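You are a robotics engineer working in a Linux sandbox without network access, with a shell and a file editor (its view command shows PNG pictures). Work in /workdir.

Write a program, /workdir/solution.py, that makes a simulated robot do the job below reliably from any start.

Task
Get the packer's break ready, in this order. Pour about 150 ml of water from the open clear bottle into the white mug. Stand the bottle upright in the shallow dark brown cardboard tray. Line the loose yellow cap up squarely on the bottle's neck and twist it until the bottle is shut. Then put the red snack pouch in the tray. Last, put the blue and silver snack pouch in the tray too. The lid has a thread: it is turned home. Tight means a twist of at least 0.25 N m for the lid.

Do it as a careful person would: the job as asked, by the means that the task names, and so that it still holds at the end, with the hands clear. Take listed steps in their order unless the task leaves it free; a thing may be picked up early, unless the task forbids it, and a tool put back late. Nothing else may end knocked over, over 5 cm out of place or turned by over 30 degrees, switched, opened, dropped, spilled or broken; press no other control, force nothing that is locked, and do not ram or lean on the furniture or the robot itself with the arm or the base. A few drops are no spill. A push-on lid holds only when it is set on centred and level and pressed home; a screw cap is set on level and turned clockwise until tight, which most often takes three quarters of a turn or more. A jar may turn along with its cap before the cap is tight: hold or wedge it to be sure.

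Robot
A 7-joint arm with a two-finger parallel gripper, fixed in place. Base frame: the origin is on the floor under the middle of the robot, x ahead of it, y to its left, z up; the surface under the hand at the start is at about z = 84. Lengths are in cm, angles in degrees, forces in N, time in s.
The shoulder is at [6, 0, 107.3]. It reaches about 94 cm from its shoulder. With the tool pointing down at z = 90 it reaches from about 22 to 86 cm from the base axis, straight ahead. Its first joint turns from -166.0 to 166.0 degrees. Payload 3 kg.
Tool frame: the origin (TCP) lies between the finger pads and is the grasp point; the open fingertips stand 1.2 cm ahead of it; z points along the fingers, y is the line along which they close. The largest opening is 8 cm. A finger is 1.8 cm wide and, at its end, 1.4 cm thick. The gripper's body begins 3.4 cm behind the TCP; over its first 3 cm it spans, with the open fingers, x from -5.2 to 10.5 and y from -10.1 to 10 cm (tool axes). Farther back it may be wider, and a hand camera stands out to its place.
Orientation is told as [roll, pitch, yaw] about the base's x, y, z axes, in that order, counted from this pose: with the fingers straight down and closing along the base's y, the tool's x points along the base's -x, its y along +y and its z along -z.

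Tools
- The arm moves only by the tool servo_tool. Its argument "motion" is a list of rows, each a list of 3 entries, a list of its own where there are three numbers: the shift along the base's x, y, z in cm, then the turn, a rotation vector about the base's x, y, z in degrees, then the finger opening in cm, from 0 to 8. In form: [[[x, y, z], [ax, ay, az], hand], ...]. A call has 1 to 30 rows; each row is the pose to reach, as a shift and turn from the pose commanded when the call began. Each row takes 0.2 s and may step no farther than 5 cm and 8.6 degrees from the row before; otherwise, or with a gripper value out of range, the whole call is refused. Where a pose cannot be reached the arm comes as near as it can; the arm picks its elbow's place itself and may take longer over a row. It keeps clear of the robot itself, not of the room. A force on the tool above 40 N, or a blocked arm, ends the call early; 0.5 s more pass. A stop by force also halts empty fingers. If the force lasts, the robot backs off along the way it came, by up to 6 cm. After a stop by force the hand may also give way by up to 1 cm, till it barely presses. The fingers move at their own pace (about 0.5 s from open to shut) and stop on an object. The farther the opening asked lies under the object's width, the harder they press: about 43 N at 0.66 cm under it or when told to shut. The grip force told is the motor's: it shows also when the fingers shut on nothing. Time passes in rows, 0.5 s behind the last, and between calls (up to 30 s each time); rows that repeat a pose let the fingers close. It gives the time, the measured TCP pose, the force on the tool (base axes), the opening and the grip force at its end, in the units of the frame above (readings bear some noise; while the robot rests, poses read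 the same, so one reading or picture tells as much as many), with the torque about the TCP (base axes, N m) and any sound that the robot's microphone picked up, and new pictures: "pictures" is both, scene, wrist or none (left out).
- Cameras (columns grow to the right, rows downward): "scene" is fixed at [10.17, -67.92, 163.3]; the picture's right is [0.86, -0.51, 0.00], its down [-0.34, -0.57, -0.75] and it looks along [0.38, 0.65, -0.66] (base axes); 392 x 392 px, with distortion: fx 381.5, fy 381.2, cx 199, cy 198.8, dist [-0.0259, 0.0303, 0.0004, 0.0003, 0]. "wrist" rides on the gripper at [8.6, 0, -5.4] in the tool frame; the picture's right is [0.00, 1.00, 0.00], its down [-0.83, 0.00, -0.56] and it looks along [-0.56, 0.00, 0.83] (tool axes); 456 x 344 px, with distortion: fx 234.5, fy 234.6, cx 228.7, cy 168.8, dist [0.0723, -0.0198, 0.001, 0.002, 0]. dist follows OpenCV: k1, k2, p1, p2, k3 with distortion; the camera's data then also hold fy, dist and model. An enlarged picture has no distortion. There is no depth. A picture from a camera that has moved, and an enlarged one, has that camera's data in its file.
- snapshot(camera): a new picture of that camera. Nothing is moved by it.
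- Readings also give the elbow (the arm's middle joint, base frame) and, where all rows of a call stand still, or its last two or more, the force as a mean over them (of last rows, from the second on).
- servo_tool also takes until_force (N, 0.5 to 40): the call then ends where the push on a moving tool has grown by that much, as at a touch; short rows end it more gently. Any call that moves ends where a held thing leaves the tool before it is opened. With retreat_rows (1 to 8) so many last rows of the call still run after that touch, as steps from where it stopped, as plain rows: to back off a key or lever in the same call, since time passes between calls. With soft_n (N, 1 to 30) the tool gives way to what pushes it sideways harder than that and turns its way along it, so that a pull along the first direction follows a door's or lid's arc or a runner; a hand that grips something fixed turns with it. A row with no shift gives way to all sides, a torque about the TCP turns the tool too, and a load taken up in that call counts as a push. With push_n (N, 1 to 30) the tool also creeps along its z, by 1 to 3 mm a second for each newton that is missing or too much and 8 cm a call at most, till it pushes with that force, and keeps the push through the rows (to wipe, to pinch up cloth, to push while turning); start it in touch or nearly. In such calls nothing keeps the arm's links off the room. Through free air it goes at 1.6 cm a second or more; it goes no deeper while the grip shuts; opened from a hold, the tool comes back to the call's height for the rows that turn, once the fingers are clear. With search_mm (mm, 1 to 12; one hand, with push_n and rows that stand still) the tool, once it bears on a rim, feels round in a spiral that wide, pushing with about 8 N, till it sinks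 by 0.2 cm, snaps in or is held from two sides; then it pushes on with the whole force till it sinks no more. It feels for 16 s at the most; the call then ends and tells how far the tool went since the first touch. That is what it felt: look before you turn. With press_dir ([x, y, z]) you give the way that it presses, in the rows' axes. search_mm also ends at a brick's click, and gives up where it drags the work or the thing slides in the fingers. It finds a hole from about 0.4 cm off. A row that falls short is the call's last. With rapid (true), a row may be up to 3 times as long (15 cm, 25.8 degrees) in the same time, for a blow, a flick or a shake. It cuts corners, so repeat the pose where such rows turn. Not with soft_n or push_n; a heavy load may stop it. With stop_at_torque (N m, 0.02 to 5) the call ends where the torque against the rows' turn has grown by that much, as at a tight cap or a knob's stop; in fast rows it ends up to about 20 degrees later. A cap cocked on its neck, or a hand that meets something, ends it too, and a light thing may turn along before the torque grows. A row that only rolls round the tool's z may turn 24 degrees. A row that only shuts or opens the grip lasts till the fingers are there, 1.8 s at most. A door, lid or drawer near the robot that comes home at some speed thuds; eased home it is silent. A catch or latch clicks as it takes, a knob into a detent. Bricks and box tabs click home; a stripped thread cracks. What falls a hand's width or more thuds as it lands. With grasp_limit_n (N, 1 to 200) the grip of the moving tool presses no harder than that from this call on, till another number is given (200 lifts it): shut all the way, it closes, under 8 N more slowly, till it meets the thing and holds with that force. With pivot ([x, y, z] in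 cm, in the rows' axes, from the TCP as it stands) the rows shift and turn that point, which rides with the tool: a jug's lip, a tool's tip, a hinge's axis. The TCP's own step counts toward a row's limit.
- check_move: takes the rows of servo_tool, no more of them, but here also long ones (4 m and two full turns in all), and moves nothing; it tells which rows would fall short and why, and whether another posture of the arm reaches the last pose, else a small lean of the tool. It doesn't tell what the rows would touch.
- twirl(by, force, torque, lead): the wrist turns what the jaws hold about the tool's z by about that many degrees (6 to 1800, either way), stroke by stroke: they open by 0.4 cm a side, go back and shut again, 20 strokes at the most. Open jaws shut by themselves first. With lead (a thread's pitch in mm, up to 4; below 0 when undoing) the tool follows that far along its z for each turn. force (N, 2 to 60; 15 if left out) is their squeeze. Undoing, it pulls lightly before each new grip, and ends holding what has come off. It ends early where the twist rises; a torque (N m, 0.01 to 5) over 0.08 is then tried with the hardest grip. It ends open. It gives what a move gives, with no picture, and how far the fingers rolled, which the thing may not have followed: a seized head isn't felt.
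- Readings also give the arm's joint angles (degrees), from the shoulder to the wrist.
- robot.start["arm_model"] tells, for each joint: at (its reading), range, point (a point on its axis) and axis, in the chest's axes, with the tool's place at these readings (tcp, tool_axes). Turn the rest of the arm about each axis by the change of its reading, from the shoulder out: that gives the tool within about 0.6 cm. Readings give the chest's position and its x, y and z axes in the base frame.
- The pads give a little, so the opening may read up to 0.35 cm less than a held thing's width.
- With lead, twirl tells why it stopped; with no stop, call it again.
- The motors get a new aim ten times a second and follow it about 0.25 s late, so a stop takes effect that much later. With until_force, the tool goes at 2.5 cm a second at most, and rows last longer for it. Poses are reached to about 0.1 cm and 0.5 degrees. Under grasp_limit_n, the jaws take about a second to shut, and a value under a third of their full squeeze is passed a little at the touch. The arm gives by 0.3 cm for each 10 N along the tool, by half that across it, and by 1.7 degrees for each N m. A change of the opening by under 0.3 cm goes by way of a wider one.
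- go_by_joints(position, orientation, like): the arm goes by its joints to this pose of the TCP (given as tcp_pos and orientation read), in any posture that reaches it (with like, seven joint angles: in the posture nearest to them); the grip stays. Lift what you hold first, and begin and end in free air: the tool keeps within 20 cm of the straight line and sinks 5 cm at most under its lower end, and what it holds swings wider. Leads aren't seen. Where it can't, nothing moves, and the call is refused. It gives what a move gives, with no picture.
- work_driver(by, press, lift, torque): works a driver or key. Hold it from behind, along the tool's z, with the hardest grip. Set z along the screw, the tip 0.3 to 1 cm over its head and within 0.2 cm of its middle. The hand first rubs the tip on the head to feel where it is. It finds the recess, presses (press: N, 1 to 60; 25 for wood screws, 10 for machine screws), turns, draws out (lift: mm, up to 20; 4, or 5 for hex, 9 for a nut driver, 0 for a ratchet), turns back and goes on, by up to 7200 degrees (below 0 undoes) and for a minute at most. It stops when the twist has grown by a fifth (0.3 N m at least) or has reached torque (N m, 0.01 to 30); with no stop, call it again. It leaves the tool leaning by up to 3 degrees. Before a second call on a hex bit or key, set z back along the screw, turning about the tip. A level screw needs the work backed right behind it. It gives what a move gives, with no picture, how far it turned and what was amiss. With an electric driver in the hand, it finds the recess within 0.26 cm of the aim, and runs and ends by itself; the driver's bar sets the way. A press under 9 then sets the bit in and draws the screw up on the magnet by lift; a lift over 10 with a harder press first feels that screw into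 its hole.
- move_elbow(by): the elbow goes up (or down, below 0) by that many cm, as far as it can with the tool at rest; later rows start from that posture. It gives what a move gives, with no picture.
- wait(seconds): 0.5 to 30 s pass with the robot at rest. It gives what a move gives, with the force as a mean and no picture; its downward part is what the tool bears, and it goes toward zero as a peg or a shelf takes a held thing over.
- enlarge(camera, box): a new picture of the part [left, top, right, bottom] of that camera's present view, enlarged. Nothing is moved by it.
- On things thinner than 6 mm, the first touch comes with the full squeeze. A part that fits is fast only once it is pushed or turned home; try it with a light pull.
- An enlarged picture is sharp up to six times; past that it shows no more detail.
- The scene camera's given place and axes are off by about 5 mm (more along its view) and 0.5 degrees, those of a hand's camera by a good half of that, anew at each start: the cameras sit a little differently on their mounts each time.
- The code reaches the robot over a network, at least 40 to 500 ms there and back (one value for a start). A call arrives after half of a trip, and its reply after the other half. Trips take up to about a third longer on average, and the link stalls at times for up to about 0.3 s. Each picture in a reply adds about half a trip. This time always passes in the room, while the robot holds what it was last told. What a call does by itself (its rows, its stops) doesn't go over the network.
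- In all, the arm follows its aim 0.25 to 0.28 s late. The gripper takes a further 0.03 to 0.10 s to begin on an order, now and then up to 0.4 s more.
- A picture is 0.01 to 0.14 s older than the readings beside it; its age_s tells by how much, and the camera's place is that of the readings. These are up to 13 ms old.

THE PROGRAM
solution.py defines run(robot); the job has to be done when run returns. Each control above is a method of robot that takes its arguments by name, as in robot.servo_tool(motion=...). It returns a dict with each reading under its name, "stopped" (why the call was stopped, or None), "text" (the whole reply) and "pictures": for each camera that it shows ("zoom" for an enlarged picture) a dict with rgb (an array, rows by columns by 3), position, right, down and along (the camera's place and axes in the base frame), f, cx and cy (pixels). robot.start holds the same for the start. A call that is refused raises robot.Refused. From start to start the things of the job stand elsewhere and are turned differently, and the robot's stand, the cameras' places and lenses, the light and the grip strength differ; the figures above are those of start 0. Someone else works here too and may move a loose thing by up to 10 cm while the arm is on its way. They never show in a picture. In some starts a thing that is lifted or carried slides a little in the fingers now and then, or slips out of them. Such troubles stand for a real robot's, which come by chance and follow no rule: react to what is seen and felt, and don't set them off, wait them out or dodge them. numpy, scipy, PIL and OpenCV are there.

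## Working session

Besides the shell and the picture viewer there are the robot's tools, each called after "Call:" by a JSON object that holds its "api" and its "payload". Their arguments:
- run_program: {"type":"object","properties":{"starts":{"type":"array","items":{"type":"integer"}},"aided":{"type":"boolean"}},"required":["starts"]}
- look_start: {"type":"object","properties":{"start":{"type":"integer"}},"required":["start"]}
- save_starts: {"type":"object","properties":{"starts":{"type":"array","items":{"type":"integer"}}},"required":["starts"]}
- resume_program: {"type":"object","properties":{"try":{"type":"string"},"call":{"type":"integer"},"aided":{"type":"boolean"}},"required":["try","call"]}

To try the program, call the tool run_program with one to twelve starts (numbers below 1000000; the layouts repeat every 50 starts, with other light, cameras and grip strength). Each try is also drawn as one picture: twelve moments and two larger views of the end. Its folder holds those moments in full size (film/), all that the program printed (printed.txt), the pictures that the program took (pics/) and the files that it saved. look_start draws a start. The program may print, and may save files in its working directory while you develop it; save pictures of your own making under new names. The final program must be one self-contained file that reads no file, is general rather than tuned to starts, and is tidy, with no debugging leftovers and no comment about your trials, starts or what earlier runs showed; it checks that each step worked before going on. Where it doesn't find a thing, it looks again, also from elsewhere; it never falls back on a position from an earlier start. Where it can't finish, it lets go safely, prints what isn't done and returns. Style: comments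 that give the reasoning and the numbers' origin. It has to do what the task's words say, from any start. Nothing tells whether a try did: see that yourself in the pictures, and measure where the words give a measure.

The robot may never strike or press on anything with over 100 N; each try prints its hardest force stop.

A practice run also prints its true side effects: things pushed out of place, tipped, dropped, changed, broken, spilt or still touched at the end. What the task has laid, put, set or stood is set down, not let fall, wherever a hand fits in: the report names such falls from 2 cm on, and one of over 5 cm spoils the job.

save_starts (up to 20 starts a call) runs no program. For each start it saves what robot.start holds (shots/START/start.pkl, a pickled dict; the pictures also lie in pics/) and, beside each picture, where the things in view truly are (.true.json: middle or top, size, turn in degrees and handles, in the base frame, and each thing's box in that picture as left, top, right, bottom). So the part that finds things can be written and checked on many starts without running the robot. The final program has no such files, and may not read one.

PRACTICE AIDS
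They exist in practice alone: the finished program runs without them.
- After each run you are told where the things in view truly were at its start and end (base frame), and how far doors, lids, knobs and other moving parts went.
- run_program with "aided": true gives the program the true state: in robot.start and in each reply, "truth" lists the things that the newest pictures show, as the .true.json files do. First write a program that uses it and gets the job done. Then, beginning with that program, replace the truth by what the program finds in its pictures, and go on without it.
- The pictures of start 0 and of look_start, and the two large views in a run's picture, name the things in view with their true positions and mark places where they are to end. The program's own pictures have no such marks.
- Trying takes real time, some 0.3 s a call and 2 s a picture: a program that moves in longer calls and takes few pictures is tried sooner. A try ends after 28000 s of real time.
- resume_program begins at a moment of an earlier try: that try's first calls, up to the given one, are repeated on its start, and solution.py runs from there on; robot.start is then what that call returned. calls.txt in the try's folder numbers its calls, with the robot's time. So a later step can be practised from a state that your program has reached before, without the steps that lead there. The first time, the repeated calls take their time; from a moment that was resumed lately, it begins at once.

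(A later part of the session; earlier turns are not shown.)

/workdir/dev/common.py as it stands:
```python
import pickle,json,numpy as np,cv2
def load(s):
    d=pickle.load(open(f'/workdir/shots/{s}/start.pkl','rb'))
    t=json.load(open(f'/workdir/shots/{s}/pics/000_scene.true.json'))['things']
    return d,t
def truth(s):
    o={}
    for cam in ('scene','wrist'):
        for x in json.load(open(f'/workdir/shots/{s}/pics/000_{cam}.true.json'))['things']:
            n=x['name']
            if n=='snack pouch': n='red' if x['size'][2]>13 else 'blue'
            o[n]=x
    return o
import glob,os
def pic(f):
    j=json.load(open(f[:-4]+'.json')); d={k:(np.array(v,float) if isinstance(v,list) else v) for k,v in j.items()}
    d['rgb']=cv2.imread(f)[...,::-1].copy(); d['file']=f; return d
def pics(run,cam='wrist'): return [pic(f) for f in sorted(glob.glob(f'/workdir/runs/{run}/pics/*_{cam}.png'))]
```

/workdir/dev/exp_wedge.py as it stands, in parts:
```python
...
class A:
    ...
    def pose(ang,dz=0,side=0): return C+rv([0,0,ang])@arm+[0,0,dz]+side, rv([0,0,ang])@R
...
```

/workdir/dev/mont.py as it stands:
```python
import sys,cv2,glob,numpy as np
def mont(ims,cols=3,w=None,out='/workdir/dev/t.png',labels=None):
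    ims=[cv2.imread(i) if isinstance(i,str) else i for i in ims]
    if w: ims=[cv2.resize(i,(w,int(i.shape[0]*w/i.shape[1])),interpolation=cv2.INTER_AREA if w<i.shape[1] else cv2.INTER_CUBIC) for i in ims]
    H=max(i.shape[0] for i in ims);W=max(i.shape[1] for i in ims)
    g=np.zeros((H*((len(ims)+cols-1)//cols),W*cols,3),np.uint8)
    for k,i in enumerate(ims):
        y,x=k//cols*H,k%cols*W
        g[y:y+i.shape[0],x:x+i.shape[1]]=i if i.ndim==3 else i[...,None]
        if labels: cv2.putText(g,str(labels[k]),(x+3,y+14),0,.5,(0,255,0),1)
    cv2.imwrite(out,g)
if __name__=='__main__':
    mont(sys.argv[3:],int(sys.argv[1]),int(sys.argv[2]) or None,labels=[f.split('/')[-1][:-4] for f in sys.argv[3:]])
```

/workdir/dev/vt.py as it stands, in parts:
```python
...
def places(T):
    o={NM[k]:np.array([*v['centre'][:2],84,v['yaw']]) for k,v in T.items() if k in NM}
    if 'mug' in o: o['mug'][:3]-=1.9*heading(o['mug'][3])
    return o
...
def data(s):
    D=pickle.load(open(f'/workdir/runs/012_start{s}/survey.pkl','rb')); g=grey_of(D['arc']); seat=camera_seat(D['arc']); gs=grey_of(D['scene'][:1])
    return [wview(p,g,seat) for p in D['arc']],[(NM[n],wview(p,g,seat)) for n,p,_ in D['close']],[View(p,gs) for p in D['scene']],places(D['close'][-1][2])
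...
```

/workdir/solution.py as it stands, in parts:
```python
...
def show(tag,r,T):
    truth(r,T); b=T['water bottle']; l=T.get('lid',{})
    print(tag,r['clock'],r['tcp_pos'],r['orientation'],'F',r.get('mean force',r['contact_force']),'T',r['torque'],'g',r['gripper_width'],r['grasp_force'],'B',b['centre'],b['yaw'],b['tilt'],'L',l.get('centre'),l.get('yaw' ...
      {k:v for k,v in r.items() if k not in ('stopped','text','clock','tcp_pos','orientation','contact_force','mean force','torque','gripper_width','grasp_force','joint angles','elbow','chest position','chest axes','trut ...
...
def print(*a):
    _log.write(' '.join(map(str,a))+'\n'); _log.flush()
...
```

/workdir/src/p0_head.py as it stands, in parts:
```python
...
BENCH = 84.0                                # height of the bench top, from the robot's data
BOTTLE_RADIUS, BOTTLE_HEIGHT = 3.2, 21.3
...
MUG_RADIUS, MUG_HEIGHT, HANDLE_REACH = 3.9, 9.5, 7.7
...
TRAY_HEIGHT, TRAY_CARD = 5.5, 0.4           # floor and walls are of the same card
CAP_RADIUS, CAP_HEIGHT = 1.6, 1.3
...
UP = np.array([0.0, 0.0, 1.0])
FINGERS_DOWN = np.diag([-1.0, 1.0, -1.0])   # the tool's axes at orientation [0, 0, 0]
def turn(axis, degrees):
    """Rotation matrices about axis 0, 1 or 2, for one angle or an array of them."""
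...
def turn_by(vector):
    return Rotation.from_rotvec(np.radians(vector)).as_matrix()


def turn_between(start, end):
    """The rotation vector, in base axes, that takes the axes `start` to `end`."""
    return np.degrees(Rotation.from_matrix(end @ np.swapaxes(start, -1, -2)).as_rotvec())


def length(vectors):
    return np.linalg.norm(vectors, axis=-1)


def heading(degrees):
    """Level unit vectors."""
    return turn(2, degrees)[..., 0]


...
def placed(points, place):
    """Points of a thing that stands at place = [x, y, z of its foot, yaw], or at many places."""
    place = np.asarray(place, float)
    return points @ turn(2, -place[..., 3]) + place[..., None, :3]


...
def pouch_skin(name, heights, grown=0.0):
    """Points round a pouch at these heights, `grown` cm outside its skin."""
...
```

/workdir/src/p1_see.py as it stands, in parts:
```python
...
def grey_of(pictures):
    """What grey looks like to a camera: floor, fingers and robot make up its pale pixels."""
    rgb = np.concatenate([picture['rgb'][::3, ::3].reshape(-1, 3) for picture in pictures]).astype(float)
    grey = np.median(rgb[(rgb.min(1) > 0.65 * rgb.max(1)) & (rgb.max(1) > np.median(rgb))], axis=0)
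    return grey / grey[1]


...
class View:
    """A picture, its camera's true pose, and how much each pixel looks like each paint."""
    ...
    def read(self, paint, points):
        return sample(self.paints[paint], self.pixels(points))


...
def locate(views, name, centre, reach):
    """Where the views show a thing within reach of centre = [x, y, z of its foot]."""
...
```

```bash
cd /workdir
cat > src/p2_plan.py <<'E'
# ------------------------------------------------------------------ the arm's build
# Lengths and ranges are those of robot.start['arm_model'].

SHOULDER = np.array([6.0, 0.0, 107.3])
UPPER_ARM, FOREARM, HAND = np.array([[8.25, 0, 31.6], [-8.25, 0, 38.4], [-8.8, 0, 20.7]])
JOINT_AXES = (2, 1, 2, 1, 2, 1, 2)
# Narrowed for joint 4, which stretches the arm straight at 27, and for joint 6, which folds
# the hand onto the forearm.
JOINT_LOW, JOINT_HIGH = np.array([[-164, -99, -164, 27, -164, -33, -209], [164, 99, 164, 174, 164, 155, 119]])


def arm_frames(joints):
    """Elbow, wrist, TCP and the axes behind each joint, for any array of postures."""
    frames = [turn(2, joints[..., 0])]
    for k in range(1, 7):
        frames.append(frames[-1] @ turn(JOINT_AXES[k], joints[..., k]))
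    elbow = SHOULDER + frames[2] @ UPPER_ARM
    wrist = elbow + frames[3] @ FOREARM
    return elbow, wrist, wrist + frames[5] @ HAND, frames


def postures(tcps, axes):
    """Postures that reach these poses, and for each the number of its pose.

    With joint 7 chosen, the wrist's distance gives joint 4, its direction as the hand
    sees it joints 5 and 6, and the turn that is left the three joints of the shoulder.
    """
    q7 = np.arange(JOINT_LOW[6] + 8, JOINT_HIGH[6], 9.0)
    sixth = axes[:, None] @ turn(2, -q7)
    wrist = tcps[:, None] - sixth @ HAND - SHOULDER
    upper, fore = length(UPPER_ARM), length(FOREARM)
    found = []
    with np.errstate(invalid='ignore', divide='ignore'):
        q4 = np.degrees(np.arccos((length(wrist) ** 2 - upper ** 2 - fore ** 2) / (2 * upper * fore))
                        + np.arccos(UPPER_ARM @ FOREARM / (upper * fore)))
        u = UPPER_ARM @ turn(1, q4) + FOREARM
        v = np.einsum('...ji,...j->...i', sixth, wrist)
        twist = np.degrees(np.arcsin(-v[..., 1] / u[..., 0]))
        for q5 in (twist, 180 - twist):
            q6 = np.degrees(np.arctan2(u[..., 0] * np.cos(np.radians(q5)), u[..., 2])
                            - np.arctan2(v[..., 0], v[..., 2]))
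            third = sixth @ turn(1, -q6) @ turn(2, -q5) @ turn(1, -q4)
            for side in (1, -1):
                shoulder = np.degrees([np.arctan2(side * third[..., 1, 2], side * third[..., 0, 2]),
                                       side * np.arccos(third[..., 2, 2]),
                                       np.arctan2(side * third[..., 2, 1], -side * third[..., 2, 0])])
                found.append(np.stack([*shoulder, q4, q5, q6, q7 + 0 * q4], axis=-1))
    middle = (JOINT_LOW + JOINT_HIGH) / 2
    joints = (np.concatenate(found, axis=1) - middle + 180) % 360 - 180 + middle
    inside = ((joints > JOINT_LOW) & (joints < JOINT_HIGH)).all(-1)
    return joints[inside], np.nonzero(inside)[0]


def nudged(joints, tcps, axes):
    """Take postures to nearby poses by the least joint motion, as servo_tool does.

    Returns them with how far each still misses.
    """
    for _ in range(4):
        elbow, wrist, tcp, frames = arm_frames(joints)
        hinges = np.stack([frame[..., axis] for frame, axis in zip(frames, JOINT_AXES)], axis=1)
        levers = tcp[:, None] - np.stack(np.broadcast_arrays(*[SHOULDER] * 3, elbow, wrist, wrist, tcp), axis=1)
        rates = np.concatenate([np.radians(np.cross(hinges, levers)), hinges], axis=-1)
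        miss = np.hstack([tcps - tcp, turn_between(frames[6], axes)])
        change = rates @ np.linalg.solve(np.swapaxes(rates, 1, 2) @ rates + 1e-4 * np.eye(6), miss[..., None])
        joints = joints + np.clip(change[..., 0], -30, 30)
    return joints, length(miss)


def tool_axes(azimuth, lean, roll=180):
    """Fingers that lean from straight down toward an azimuth and close along a level line.

    At roll 180 the camera is on the upper side.
    """
    return turn(2, azimuth) @ turn(1, -np.asarray(lean)) @ turn(2, roll) @ FINGERS_DOWN


def hand_balls(opening):
    """Balls [x, y, z, radius] in tool axes that fill the fingers (the first four) and the hand."""
    fingers = [[0, side * (opening / 2 + y), z, radius]
               for side in (1, -1) for y, z, radius in ((0.7, 0.3, 1.0), (1.4, -1.9, 1.3))]
    palm = [[0, y, -5.4, 2.2] for y in np.linspace(-8.2, 8.2, 7)]
    back = [[0, y, -7.8, 3.1] for y in np.linspace(-7.2, 7.2, 5)]
    fittings = [[9.6, 0, -6.6, 2.1], [6.8, 0, -7.5, 1.3], [4.6, 0, -8.2, 1.3], [-3.6, 0, -5.8, 2.3]]
    wrist = [[0, 0, z, 5.0] for z in (-13.5, -18, -23)]
    return np.array(fingers + palm + back + fittings + wrist)


# ------------------------------------------------------------------ the room

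# Upright rounded blocks: [x, y, half length, half width, rounding, bottom, top].
ROBOT_BLOCKS = np.array([[6, 0, 0, 0, 9, 0, 114],           # the arm's base
                         [-15, 17, 0, 0, 3, 0, 150],        # the mast beside it
                         [-14, 17, 9, 11, 2, 144, 164]])    # and the mast's head
BLOCKS = {
    'bottle': [[0, 0, 0, 0, BOTTLE_RADIUS, 0, 15.5], [0, 0, 0, 0, 2.5, 0, 18], [0, 0, 0, 0, 1.7, 0, 22]],
    'mug': [[0, 0, 0, 0, MUG_RADIUS, 0, MUG_HEIGHT], [5, 0, 2, 0, 0.7, 0, 9]],
    'tray': [[s * 9.8, 0, 0, 6.3, 0.2, 0, TRAY_HEIGHT] for s in (1, -1)]
    + [[0, s * 6.3, 9.8, 0, 0.2, 0, TRAY_HEIGHT] for s in (1, -1)],
    'cap': [[0, 0, 0, 0, CAP_RADIUS, 0, CAP_HEIGHT]],
    'red': [[0.2, 0, 0.7, 0, 2.3, 0, 10], [0, -1.2, 2.2, 0, 1.1, 0, 14.1]],
    'blue': [[-0.2, 0, 0.4, 0, 2.3, 0, 8], [0, -1.2, 2.0, 0, 1.2, 0, 11]]}
# The same things as balls [x, y, z, radius], for when they are carried.
BALLS = {
    'bottle': [[0, 0, z, BOTTLE_RADIUS] for z in (2.4, 5, 8, 11, 13.5)] + [[0, 0, 17, 2.3], [0, 0, 20, 1.6]],
    'cap': [[0, 0, 1, CAP_RADIUS]],
    'red': [[x, 0, z, 2.25] for x in (-0.6, 0.9) for z in (1.8, 5, 8)] + [[x, -1.2, 12.7, 1.3] for x in (-2, 0, 2)],
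    'blue': [[x, 0, z, 2.25] for x in (-0.7, 0.2) for z in (1.8, 5)] + [[x, -1.1, 9.5, 1.4] for x in (-1.8, 0, 1.8)]}
MAP_CORNER, MAP_SIZE = np.array([-60, -120, BENCH]), (190, 240, 70)     # 1 cm cells round the reach

# What the hand holds: its foot and its own axes in tool axes, and the opening that took it.
Load = namedtuple('Load', 'name foot axes width')
# A way for the TCP, pose by pose, and the posture in which to begin it.
Plan = namedtuple('Plan', 'cost choice joints')


def block_distance(points, blocks):
    blocks = np.asarray(blocks, float)
    points = points[..., None, :]
    level = length(np.maximum(abs(points[..., :2] - blocks[:, :2]) - blocks[:, 2:4], 0)) - blocks[:, 4]
    upright = np.maximum(blocks[:, 5] - points[..., 2], points[..., 2] - blocks[:, 6])
    return np.where((level > 0) & (upright > 0), np.hypot(level, upright), np.maximum(level, upright)).min(-1)


def stereo_points(left, right):
    """The surface points that two overlapping views both show."""
    focal, columns, rows = 235.0, 680, 480
    base = right.position - left.position
    x = base / length(base)
    y = np.cross(left.axes[2] + right.axes[2], x)
    y /= length(y)
    # Both are redrawn as from parallel cameras. The matcher is blind in the first columns.
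    v, u = np.mgrid[:rows, :columns]
    rays = ((u - columns / 2 - 50)[..., None] * x + (v - rows / 2)[..., None] * y) / focal + np.cross(x, y)
    images, clear = [], []
    for view in (left, right):
        pixels = view.pixels(view.position + rays).astype(np.float32)
        rgb = cv2.remap(view.rgb, pixels, None, cv2.INTER_LINEAR, borderMode=cv2.BORDER_REPLICATE)
        images.append(np.clip(110 * rgb, 0, 255).astype(np.uint8))
        clear.append(cv2.erode(cv2.remap(view.clear, pixels, None, cv2.INTER_NEAREST), np.ones((7, 7))) > 0)
    matcher = cv2.StereoSGBM_create(8, 112, 5, P1=600, P2=3000, disp12MaxDiff=1, preFilterCap=31,
                                    uniquenessRatio=12, speckleWindowSize=80, speckleRange=1,
                                    mode=cv2.STEREO_SGBM_MODE_HH)
    shift = matcher.compute(*images) / 16
    good = (shift > 8) & clear[0] & clear[1][v, np.clip(u - shift, 0, columns - 1).astype(int)]
    return left.position + rays[good] * focal * length(base) / shift[good, None]


class Room:
    """Where things are, and which postures and ways keep clear of them."""

    def __init__(self):
        self.places = {}                    # name: [x, y, z of the foot, yaw]
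        self.clutter = np.full(MAP_SIZE, 99.0)

    def map_clutter(self, views):
        """Distances to whatever else stands on the bench, by stereo along a row of views."""
        votes = np.zeros(MAP_SIZE, np.uint8)
        for pair in zip(views, views[1:]):
            points = stereo_points(*pair)
            points = points[self.thing_distance(points) > 3]
            cells = np.round(points - MAP_CORNER).astype(int)
            hit = np.zeros_like(votes)
            hit[tuple(cells[((cells >= 0) & (cells < MAP_SIZE)).all(1)].T)] = 1
            votes += ndimage.maximum_filter(hit, (1, 1, 3))
        # False matches don't repeat from pair to pair, or only in crumbs. The lowest cells
        # are the bench itself.
        solid = (votes >= 2) & (np.arange(MAP_SIZE[2]) > 3)
        lumps = ndimage.label(solid, np.ones((3, 3, 3)))[0]
        solid &= np.bincount(lumps.ravel())[lumps] > 40
        solid = np.maximum.accumulate(solid[..., ::-1], axis=2)[..., ::-1]
        if solid.any():
            self.clutter = ndimage.distance_transform_edt(~solid) - 0.5

    def thing_distance(self, points, ignore=()):
        distance = np.full(points.shape[:-1], 99.0)
        for name, place in self.places.items():
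            if name not in ignore:
                own = (points - place[:3]) @ turn(2, place[3])
                distance = np.minimum(distance, block_distance(own, BLOCKS[name]))
        return distance

    def strain(self, joints, load=None, ignore=(), opening=8.0):
        """How uneasy postures are: near 0 in the open, infinite at a touch or a joint's end."""
        elbow, wrist, tcp, frames = arm_frames(joints)
        balls = hand_balls(opening)
        above_bench = slice(4, 7 + len(balls))      # fingers and load may come down to it
        along, aside = frames[4][..., 2], frames[4][..., 1]
        # The forearm is thick at both ends and bows out to one side before the wrist.
        arm = [(elbow, 7.5), (elbow + 0.3 * (SHOULDER - elbow), 8), (wrist, 5.5), (wrist + 7 * aside, 5.5),
               (wrist - 10 * along + 6 * aside, 4.5), (wrist - 20 * along, 6), (wrist - 29 * along, 6.5)]
        centres = [tcp[:, None] + balls[:, :3] @ np.swapaxes(frames[6], 1, 2),
                   np.stack([centre for centre, _ in arm], axis=1)]
        radii = [balls[:, 3], [radius for _, radius in arm]]
        if load:
            carried = np.array(BALLS[load.name])
            centres.append(tcp[:, None] + (load.foot + carried[:, :3] @ load.axes.T) @ np.swapaxes(frames[6], 1, 2))
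            radii.append(carried[:, 3])
            ignore = (*ignore, load.name)
        centres, radii = np.concatenate(centres, axis=1), np.concatenate(radii)
        room = np.minimum(self.thing_distance(centres, ignore), block_distance(centres, ROBOT_BLOCKS))
        room = np.minimum(room, ndimage.map_coordinates(
            self.clutter, np.moveaxis(centres - MAP_CORNER, -1, 0), order=1, mode='nearest'))
        room[:, above_bench] = np.minimum(room[:, above_bench], centres[:, above_bench, 2] - BENCH + 0.5)
        room -= radii
        play = np.minimum(joints - JOINT_LOW, JOINT_HIGH - joints)
        strain = 3 * np.exp(-room.clip(0) / 0.9).sum(1) + 3 * np.exp(-play.clip(0) / 10).sum(1)
        return np.where((room.min(1) > 0.2) & (play.min(1) > 6), strain, np.inf)

    def follow(self, joints, tcps, axes, **hand):
        """Run postures along their ways. Returns the worst strain and the last postures."""
        worst = np.zeros(len(joints))
        for k in range(tcps.shape[1]):
            before = joints
            joints, miss = nudged(joints, tcps[:, k], axes[:, k])
            worst = np.maximum(worst, self.strain(joints, **hand) + (abs(joints - before).max(1) / 25) ** 4)
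            worst[miss > 0.3] = np.inf
        return worst, joints

    def plans(self, tcps, axes, **hand):
        """Plans for ways [choice, pose], the easiest first.

        A way is tightest at its end, so postures are chosen there and run backward.
        """
        joints, choice = postures(tcps[:, -1], axes[:, -1])
        # Both shoulder branches give the same shape of arm; the one that faces the work is kept.
        facing = abs(joints[:, 2]) < 110
        joints, choice = joints[facing], choice[facing]
        strain = np.concatenate([self.strain(part, **hand) for part in np.array_split(joints, len(joints) // 2000 + 1)])
        order = np.argsort(strain)[:np.isfinite(strain).sum()]
        keep = [k for number in np.unique(choice[order]) for k in order[choice[order] == number][:12:2]]
        if not keep:
            return []
        joints, choice = joints[keep], choice[keep]
        worst, joints = self.follow(joints, tcps[choice, ::-1], axes[choice, ::-1], **hand)
        return [Plan(worst[k], choice[k], joints[k]) for k in np.argsort(worst) if np.isfinite(worst[k])]

    def route(self, start, goal, load=None, opening=8.0):
        """Postures to pass on the way to the goal, or None.

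        The straight way of the joints is bent so that a load stays upright, and arched
        higher and higher until it is as clear as its ends.
        """
        limit = self.strain(np.array([start, goal]), load, opening=opening).clip(0, 30).max() + 1.0

        def up_of(frame):
            return frame @ load.axes[:, 2] if load else np.broadcast_to(UP, frame.shape[:2])

        def clear(a, b):
            joints = np.linspace(a, b, int(abs(b - a).max() / 2.5) + 2)[1:]
            level = up_of(arm_frames(joints)[3][6])[:, 2].min() > np.cos(np.radians(15))
            return level and self.strain(joints, load, opening=opening).max() < limit

        share = np.linspace(0, 1, 11)
        for arch in (0, 4, 8, 14, 22, 32):
            joints = start + share[:, None] * (goal - start)
            _, _, tcps, frames = arm_frames(joints)
            heights = np.interp(share, (0, 1), tcps[[0, -1], 2]) + arch * np.sin(np.pi * share).clip(0) ** 0.5
            rise = np.maximum(heights - tcps[:, 2], 0)[:, None] * UP
            up = up_of(frames[6])
            righting = np.cross(up, UP)
            righting *= (np.degrees(np.arccos(up[:, 2].clip(-1, 1))) / (length(righting) + 1e-9))[:, None]
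            for part in (0.25, 0.5, 0.75, 1):
                joints, _ = nudged(joints, tcps + part * rise, turn_by(part * righting) @ frames[6])
            stops = [0]
            while stops[-1] is not None and stops[-1] < 10:
                here = stops[-1]
                stops.append(next((k for k in range(10, here, -1) if clear(joints[here], joints[k])), None))
            if stops[-1]:
                return joints[stops[1:]]
        return None


E
cat > dev/mkmap.py <<'E'
from vt import *
exec(open('/workdir/src/p2_plan.py').read())
import json
def bench(s):
    L=[]
    for cam in ('scene','wrist'): L+=json.load(open(f'/workdir/shots/{s}/pics/000_{cam}.true.json'))['things']
    return {x['name']:x['centre'] for x in L if 'centre' in x and ('carton' in x['name'] or x['name']=='lid')}
if __name__=='__main__':
  ims=[];pts=[]
  for s in [0,16,19,32,34]:
    arc,close,sc,T=data(s); r=Room(); r.places=T; t=time.time(); r.map_clutter(arc); print(time.time()-t,T['cap'])
    H=(r.clutter<0).sum(2); o=cv2.applyColorMap((H*5).astype(np.uint8),cv2.COLORMAP_TURBO); o[H==0]=0; ims.append(cv2.resize(o[::-1,::-1],None,fx=2,fy=2,interpolation=0))
    I=np.argwhere(H>0); P=np.c_[I+MAP_CORNER[:2]-T['cap'][:2],H[H>0]]@turn(2,T['cap'][3]+90); pts.append(P)
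  P=np.concatenate(pts); np.save('dev/benchmap.npy',P); H=np.zeros(MAP_SIZE[:2]); I=np.round(P[:,:2]+[47,10]-MAP_CORNER[:2]).astype(int); np.maximum.at(H,tuple(I.T),P[:,2])
  o=cv2.applyColorMap((H*5).astype(np.uint8),cv2.COLORMAP_TURBO); o[H==0]=0; ims.append(cv2.resize(o[::-1,::-1],None,fx=2,fy=2,interpolation=0)); mont(ims,3)
  print([(s,len(bench(s))) for s in range(40)])
E
python3 dev/mkmap.py
```

```text
9.200876951217651 [ 47.  10.  84. -90.]
8.113592147827148 [ 5. 37. 84.  0.]
5.786300420761108 [ 26.1  47.4  84.  -45. ]
5.908010959625244 [ 36.8   8.5  84.  -45. ]
5.544244289398193 [ 42.  15.  84. -90.]
[(0, 1), (1, 1), (2, 2), (3, 1), (4, 0), (5, 2), (6, 1), (7, 5), (8, 0), (9, 2), (10, 2), (11, 4), (12, 2), (13, 1), (14, 1), (15, 1), (16, 1), (17, 1), (18, 2), (19, 1), (20, 3), (21, 1), (22, 2), (23, 1), (24, 1), (25, 4), (26, 5), (27, 0), (28, 3), (29, 1), (30, 1), (31, 4), (32, 1), (33, 2), (34, 3), (35, 3), (36, 5), (37, 1), (38, 2), (39, 0)]
```

View /workdir/dev/t.png

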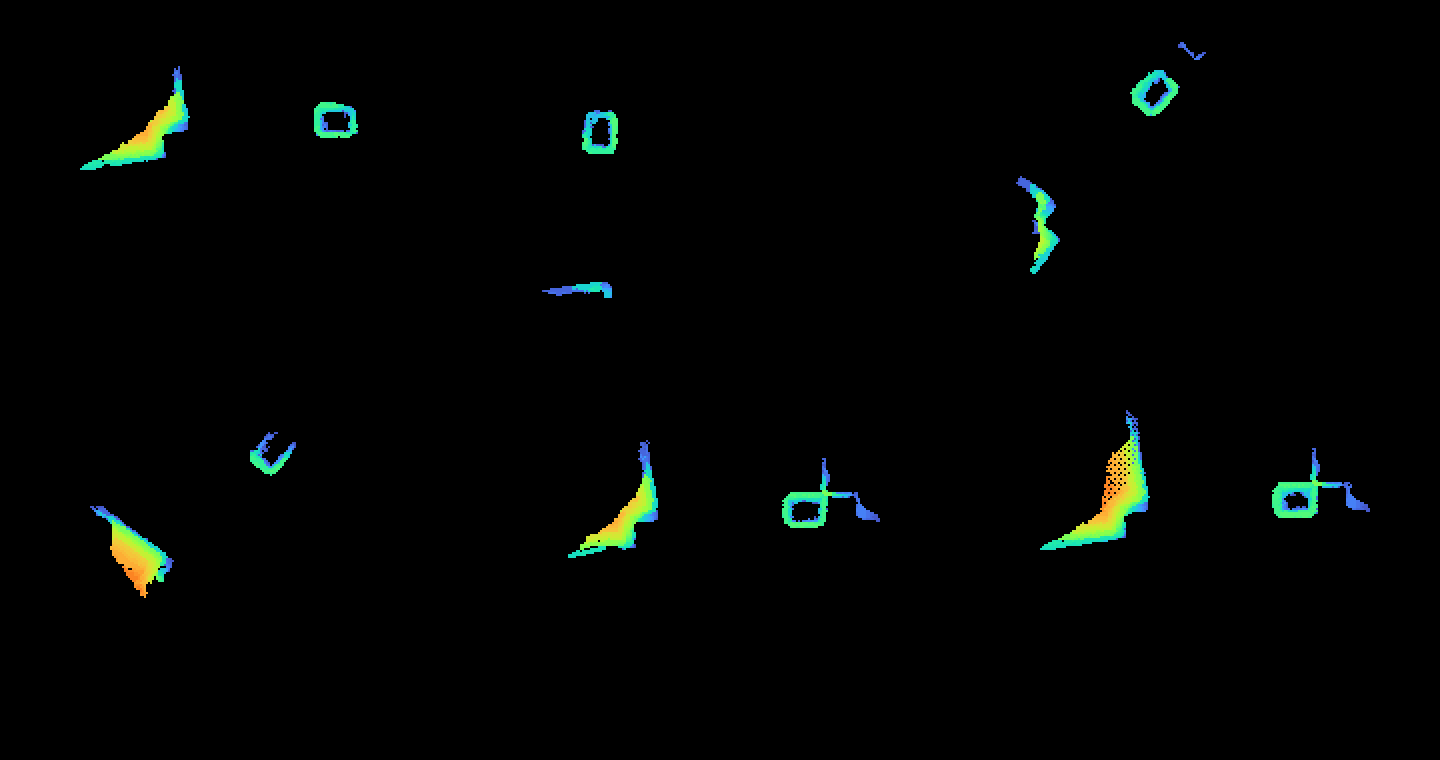

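```bash
cd /workdir && cat > src/p3_ways.py <<'E'
# ------------------------------------------------------------------ holds and ways
# A way is a list of hand poses (tcp, axes). Each *_options function lists the ways in which
# a step can be done, as (dislike, way, details); the room picks among them.

AZIMUTHS = np.arange(-180, 180, 15)
GRIP_HEIGHT = 12.0      # on the bottle: under its shoulder, yet the level hand clears the tray's wall
CAP_LEAN = 34           # the camera then looks straight down, and the arm reaches a far tray
# Ways in to a grasp, as steps [ahead, left, up] from it. The camera checks at the last stop but one.
WAY_IN = {'bottle': [(-7, 0, 16), (-7, 0, 10), (-6, 0, 5), (-3.5, 0, 0), (0, 0, 0)],
          'cap': [(0, 0, 24), (0, 0, 18), (0, 0, 12), (0, 0, 8), (0, 0, 4), (0, 0, 2), (0, 0, 0)],
          'pouch': [(-3, 0, 16), (-3, 0, 11), (-2, 0, 7), (-1, 0, 3.5), (0, 0, 0)]}


def hold(name, point, azimuth, lean, roll=180, width=0.0):
    """The load that results from gripping a thing at this point and from this side of it."""
    axes = tool_axes(azimuth, lean, roll)
    return Load(name, -np.asarray(point, float) @ axes, axes.T, width)


# The TCP stops just short of the bottle's axis, which keeps the palm off it. Over the cap it
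# is as high as lets the leaning fingertips clear the bench.
BOTTLE_HOLD = hold('bottle', [-0.2, 0, GRIP_HEIGHT], 0, 90, width=2 * BOTTLE_RADIUS)
CAP_HOLD = hold('cap', [-0.2, 0, 1.67], 0, CAP_LEAN, width=2 * CAP_RADIUS)


def hand_at(load, place, tip=0.0):
    """The hand's pose at which its load has this place, tipped by so much about its own x."""
    axes = turn(2, place[3]) @ turn(0, tip) @ load.axes.T
    return place[:3] - axes @ load.foot, axes


def way_to(load, place, steps):
    tcp, axes = hand_at(load, place)
    ahead = axes[:, 2] * [1, 1, 0]          # shrinks to nothing as the fingers point down
    return [(tcp + forward * ahead + left * np.cross(UP, ahead) + up * UP, axes) for forward, left, up in steps]


def way_down(load, place, height):
    return way_to(load, place, [(0, 0, height * share) for share in (1, 0.75, 0.5, 0.3, 0.15, 0)])


def facing(place, yaw):
    return np.array([*place[:3], yaw])


def round_options(load, place):
    """A round thing may be gripped from any side."""
    return [(0, way_to(load, facing(place, yaw), WAY_IN[load.name]), (load, yaw)) for yaw in AZIMUTHS]


def view_options(point, distance, load):
    """Pairs of poses from which the wrist camera sees a point, past the load if there is one."""
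    if load:
        turned = [(0, hand_at(load, np.array([0, 0, 0, yaw]))[1]) for yaw in AZIMUTHS]
        # A bottle or pouch fills the middle of the picture, out to a slope of 0.5 of 0.92.
        sights = [([0.64 * side, down, 1], [0.78 * side, down, 1]) for side in (1, -1) for down in (-0.4, 0)]
    else:
        turned = [(abs(lean - CAP_LEAN) / 10, tool_axes(yaw, lean)) for yaw in AZIMUTHS for lean in (20, 34, 48, 62)]
        sights = [([0, 0.15, 1], [0.2, -0.2, 1])]
    options = []
    for dislike, axes in turned:
        for pair in sights:
            rays = np.array(pair) @ CAMERA_AXES @ axes.T
            steepness = -(rays[:, 2] / length(rays)).max()
            if steepness > 0.42:
                way = [(point - distance * ray - axes @ CAMERA_AT, axes) for ray in rays]
                options.append((dislike + 2 * (1 - steepness), way, None))
    return options


def pouring_pose(load, mug, yaw, tip):
    """The hand's pose with the bottle tipped sideways and its lip over the mug.

    The lip stays 1.5 cm short of the middle, as the stream drifts onward a little. It comes
    down only as the hand, which swings down beside the mug, leaves room: to 4 cm over the rim.
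    """
    side = 1 if tip > 0 else -1
    height = np.interp(abs(tip), (0, 20, 40, 60, 72, 80, 92), (37, 36, 31, 23, 16, 14, 13.3))
    lip = mug[:3] + 1.5 * side * heading(yaw + 90) + height * UP
    foot = lip - turn(2, yaw) @ turn(0, tip) @ [0, -1.1 * side, BOTTLE_HEIGHT]
    return hand_at(load, np.array([*foot, yaw]), tip)


def pour_options(load, mug):
    tips = np.array([0.1, 20, 40, 50, 60, 66, 72, 80, 92])
    return [(0, [pouring_pose(load, mug, yaw, tip) for tip in side * tips], (yaw, side))
            for yaw in AZIMUTHS for side in (1, -1)]


def in_tray(tray, x, y, yaw=0.0):
    """The place on the tray's floor at [x, y] of its own axes."""
    return np.array([*placed(np.array([[x, y, TRAY_CARD]]), tray)[0], yaw])


def corner_place(tray, corner, gap, yaw=0.0):
    """The bottle's place in a corner (signs of x and y), this far from both walls."""
    return in_tray(tray, *(np.array(corner) * (TRAY_HALF - TRAY_CARD - BOTTLE_RADIUS - gap)), yaw)


def stand_options(load, tray, dislikes):
    return [(dislike, way_down(load, corner_place(tray, corner, 1.5, yaw), 17), (corner, yaw))
            for corner, dislike in dislikes.items() for yaw in AZIMUTHS]


def on_neck(bottle, yaw):
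    """The cap's place when its rim is level with the bottle's mouth."""
    return np.array([*bottle[:3] + BOTTLE_HEIGHT * UP, yaw])


def screw_options(load, bottle):
    """To beside the neck, where the camera sees both cap and ring, onto it, and one stroke round."""
    return [((100 - stroke) / 20,
             way_to(load, on_neck(bottle, yaw), [(-10, 0, 7), (-10, 0, 1.5), (0, 0, 1.5)])
             + [hand_at(load, on_neck(bottle, yaw - part)) for part in np.linspace(0, stroke, 6)], (yaw, stroke))
            for yaw in AZIMUTHS for stroke in (100, 70, 45)]


def pouch_hold(name, azimuth, lean, roll):
    """A grip on a pouch's spine, as far down as the palm, 3.4 cm behind the TCP, allows."""
    slices = POUCH_SLICES[name]
    skin = pouch_skin(name, np.linspace(0, slices[-1, 0], 20))
    for height in np.arange(7.5, slices[-1, 0], 0.2):
        x, y, wide, thick = (np.interp(height, slices[:, 0], column) for column in slices.T[1:])
        load = hold(name, [x, y, height], azimuth, lean, roll, 2 * (wide if azimuth % 180 else thick))
        held = load.foot + skin @ load.axes.T
        if held[abs(held[:, 0]) < 2.5, 2].min() > -2.9:
            break
    return load


def pouch_holds(name):
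    """(dislike, load) for the ways of holding a pouch."""
    return [(lean / 100 + (roll == 0) / 2, pouch_hold(name, azimuth, lean, roll))
            for azimuth in (90, -90) for lean in (0, 25, 45, 65) for roll in ((180, 0) if lean else (180,))]


def pouch_slots(tray, corner):
    """Bottle and pouches stand in a zigzag, which leaves the widest gaps between them."""
    return [in_tray(tray, x * corner[0], y * corner[1]) for x, y in ((0.4, -2.3), (-5.7, 2.2))]


def slot_options(load, slots):
    return [(0, way_down(load, facing(slot, yaw), 24), facing(slot, yaw)) for slot in slots for yaw in AZIMUTHS]


E
python3 - <<'E'
s=open('/workdir/src/p2_plan.py').read()
s=s.replace('''# A way for the TCP, pose by pose, and the posture in which to begin it.
Plan = namedtuple('Plan', 'cost choice joints')''','''# A way for the hand, pose by pose, and the posture in which to begin it.
Plan = namedtuple('Plan', 'cost way details joints')''')
s=s.replace('''    def plans(self, tcps, axes, **hand):
        """Plans for ways [choice, pose], the easiest first.

        A way is tightest at its end, so postures are chosen there and run backward.
        """
''','''    def plans(self, options, **hand):
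        """Plans for the options (dislike, way, details) that can be run, the easiest first.

        A way is tightest at its end, so postures are chosen there and run backward.
        """
        dislikes, ways, details = zip(*options)
        tcps, axes = (np.array([[pose[part] for pose in way] for way in ways]) for part in (0, 1))
''')
s=s.replace('''        return [Plan(worst[k], choice[k], joints[k]) for k in np.argsort(worst) if np.isfinite(worst[k])]''','''        cost = worst + np.array(dislikes)[choice]
        return [Plan(cost[k], ways[choice[k]], details[choice[k]], joints[k])
                for k in np.argsort(cost) if np.isfinite(cost[k])]''')
s=s.replace('''        facing = abs(joints[:, 2]) < 110
        joints, choice = joints[facing], choice[facing]''','''        ahead = abs(joints[:, 2]) < 110
        joints, choice = joints[ahead], choice[ahead]''')
open('/workdir/src/p2_plan.py','w').write(s)
E
cat > dev/mklay.py <<'E'
from mkmap import *
parts={'lid':np.zeros(2)}
for s in [0,16,19,32,34]:
    T=pickle.load(open(f'/workdir/runs/012_start{s}/survey.pkl','rb'))['close'][-1][2]; c=T['lid']
    for k,v in T.items():
        if 'carton' in k and 'centre' in v: parts[k]=((np.array(v['centre'])-c['centre'])@turn(2,c['yaw']+90))[:2]
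L={}
for s in range(40):
    d,_=load(s); T=places(truth(s)); B={k:v for k,v in bench(s).items() if k in parts}
    if 'cap' not in T:
        az=np.degrees(np.arctan2(T['tray'][1],T['tray'][0]-6)); ang=0 if az<3 else 45
        if len(B)>1:
            ang=min((0,45,90),key=lambda a:np.std([np.array(v[:2])-turn(2,a)[:2,:2]@parts[k] for k,v in B.items()],0).sum())
        if B: k=list(B)[0]; xy=np.array(B[k][:2])-turn(2,ang)[:2,:2]@parts[k]
        else:
            p=d['pictures']['scene']; F=locate([View(p,grey_of([p]))],'cap',np.array([30,30,84.]),30)[0]; xy=F[0][:2] if F[0] is not None else [25,42]; print(s,F)
        T['cap']=np.array([*xy,84,ang-90])
    L[s]=T
    o=(T['cap'][:3]*[1,1,0])@turn(2,T['cap'][3]+90); print(s,T['cap'][3]+90,o[:2].round(),end='; ')
pickle.dump(L,open('dev/lay.pkl','wb'))
E
python3 dev/mklay.py
```

```text
0 0.0 [47. 10.]; 1 45.0 [47. 15.]; 2 45.0 [47. 15.]; 3 0.0 [42. 20.]; 4 (array([21.53, 50.82, 84.  ,  0.  ]), np.float64(0.7447036107381185))
4 45.0 [51. 21.]; 5 45.0 [47. 15.]; 6 0.0 [42. 40.]; 7 45.0 [47. 15.]; 8 (array([37.27, 55.06, 84.  ,  0.  ]), np.float64(0.9860694408416748))
8 45.0 [65. 13.]; 9 45.0 [52. 10.]; 10 45.0 [47. 15.]; 11 45.0 [42. 15.]; 12 45.0 [47. 15.]; 13 45.0 [42. 10.]; 14 45.0 [47. 20.]; 15 45.0 [47. 15.]; 16 90.0 [37. -5.]; 17 45.0 [47. 10.]; 18 45.0 [52. 15.]; 19 45.0 [52. 15.]; 20 45.0 [42. 30.]; 21 45.0 [47. 15.]; 22 0.0 [42. 15.]; 23 45.0 [47. 15.]; 24 45.0 [52. 10.]; 25 45.0 [47. 20.]; 26 45.0 [47. 15.]; 27 (array([25.45, 39.1 , 84.  ,  0.  ]), np.float64(0.6614193121592203))
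27 45.0 [46. 10.]; 28 45.0 [42. 20.]; 29 45.0 [42. 20.]; 30 45.0 [42. 20.]; 31 45.0 [47. 20.]; 32 45.0 [ 32. -20.]; 33 45.0 [52. 10.]; 34 0.0 [42. 15.]; 35 45.0 [37. 35.]; 36 90.0 [ 37. -15.]; 37 45.0 [47. 10.]; 38 45.0 [47. 15.]; 39 (array([28.89, 43.39, 84.  ,  0.  ]), np.float64(0.888506015141805))
39 45.0 [51. 10.]; 
```

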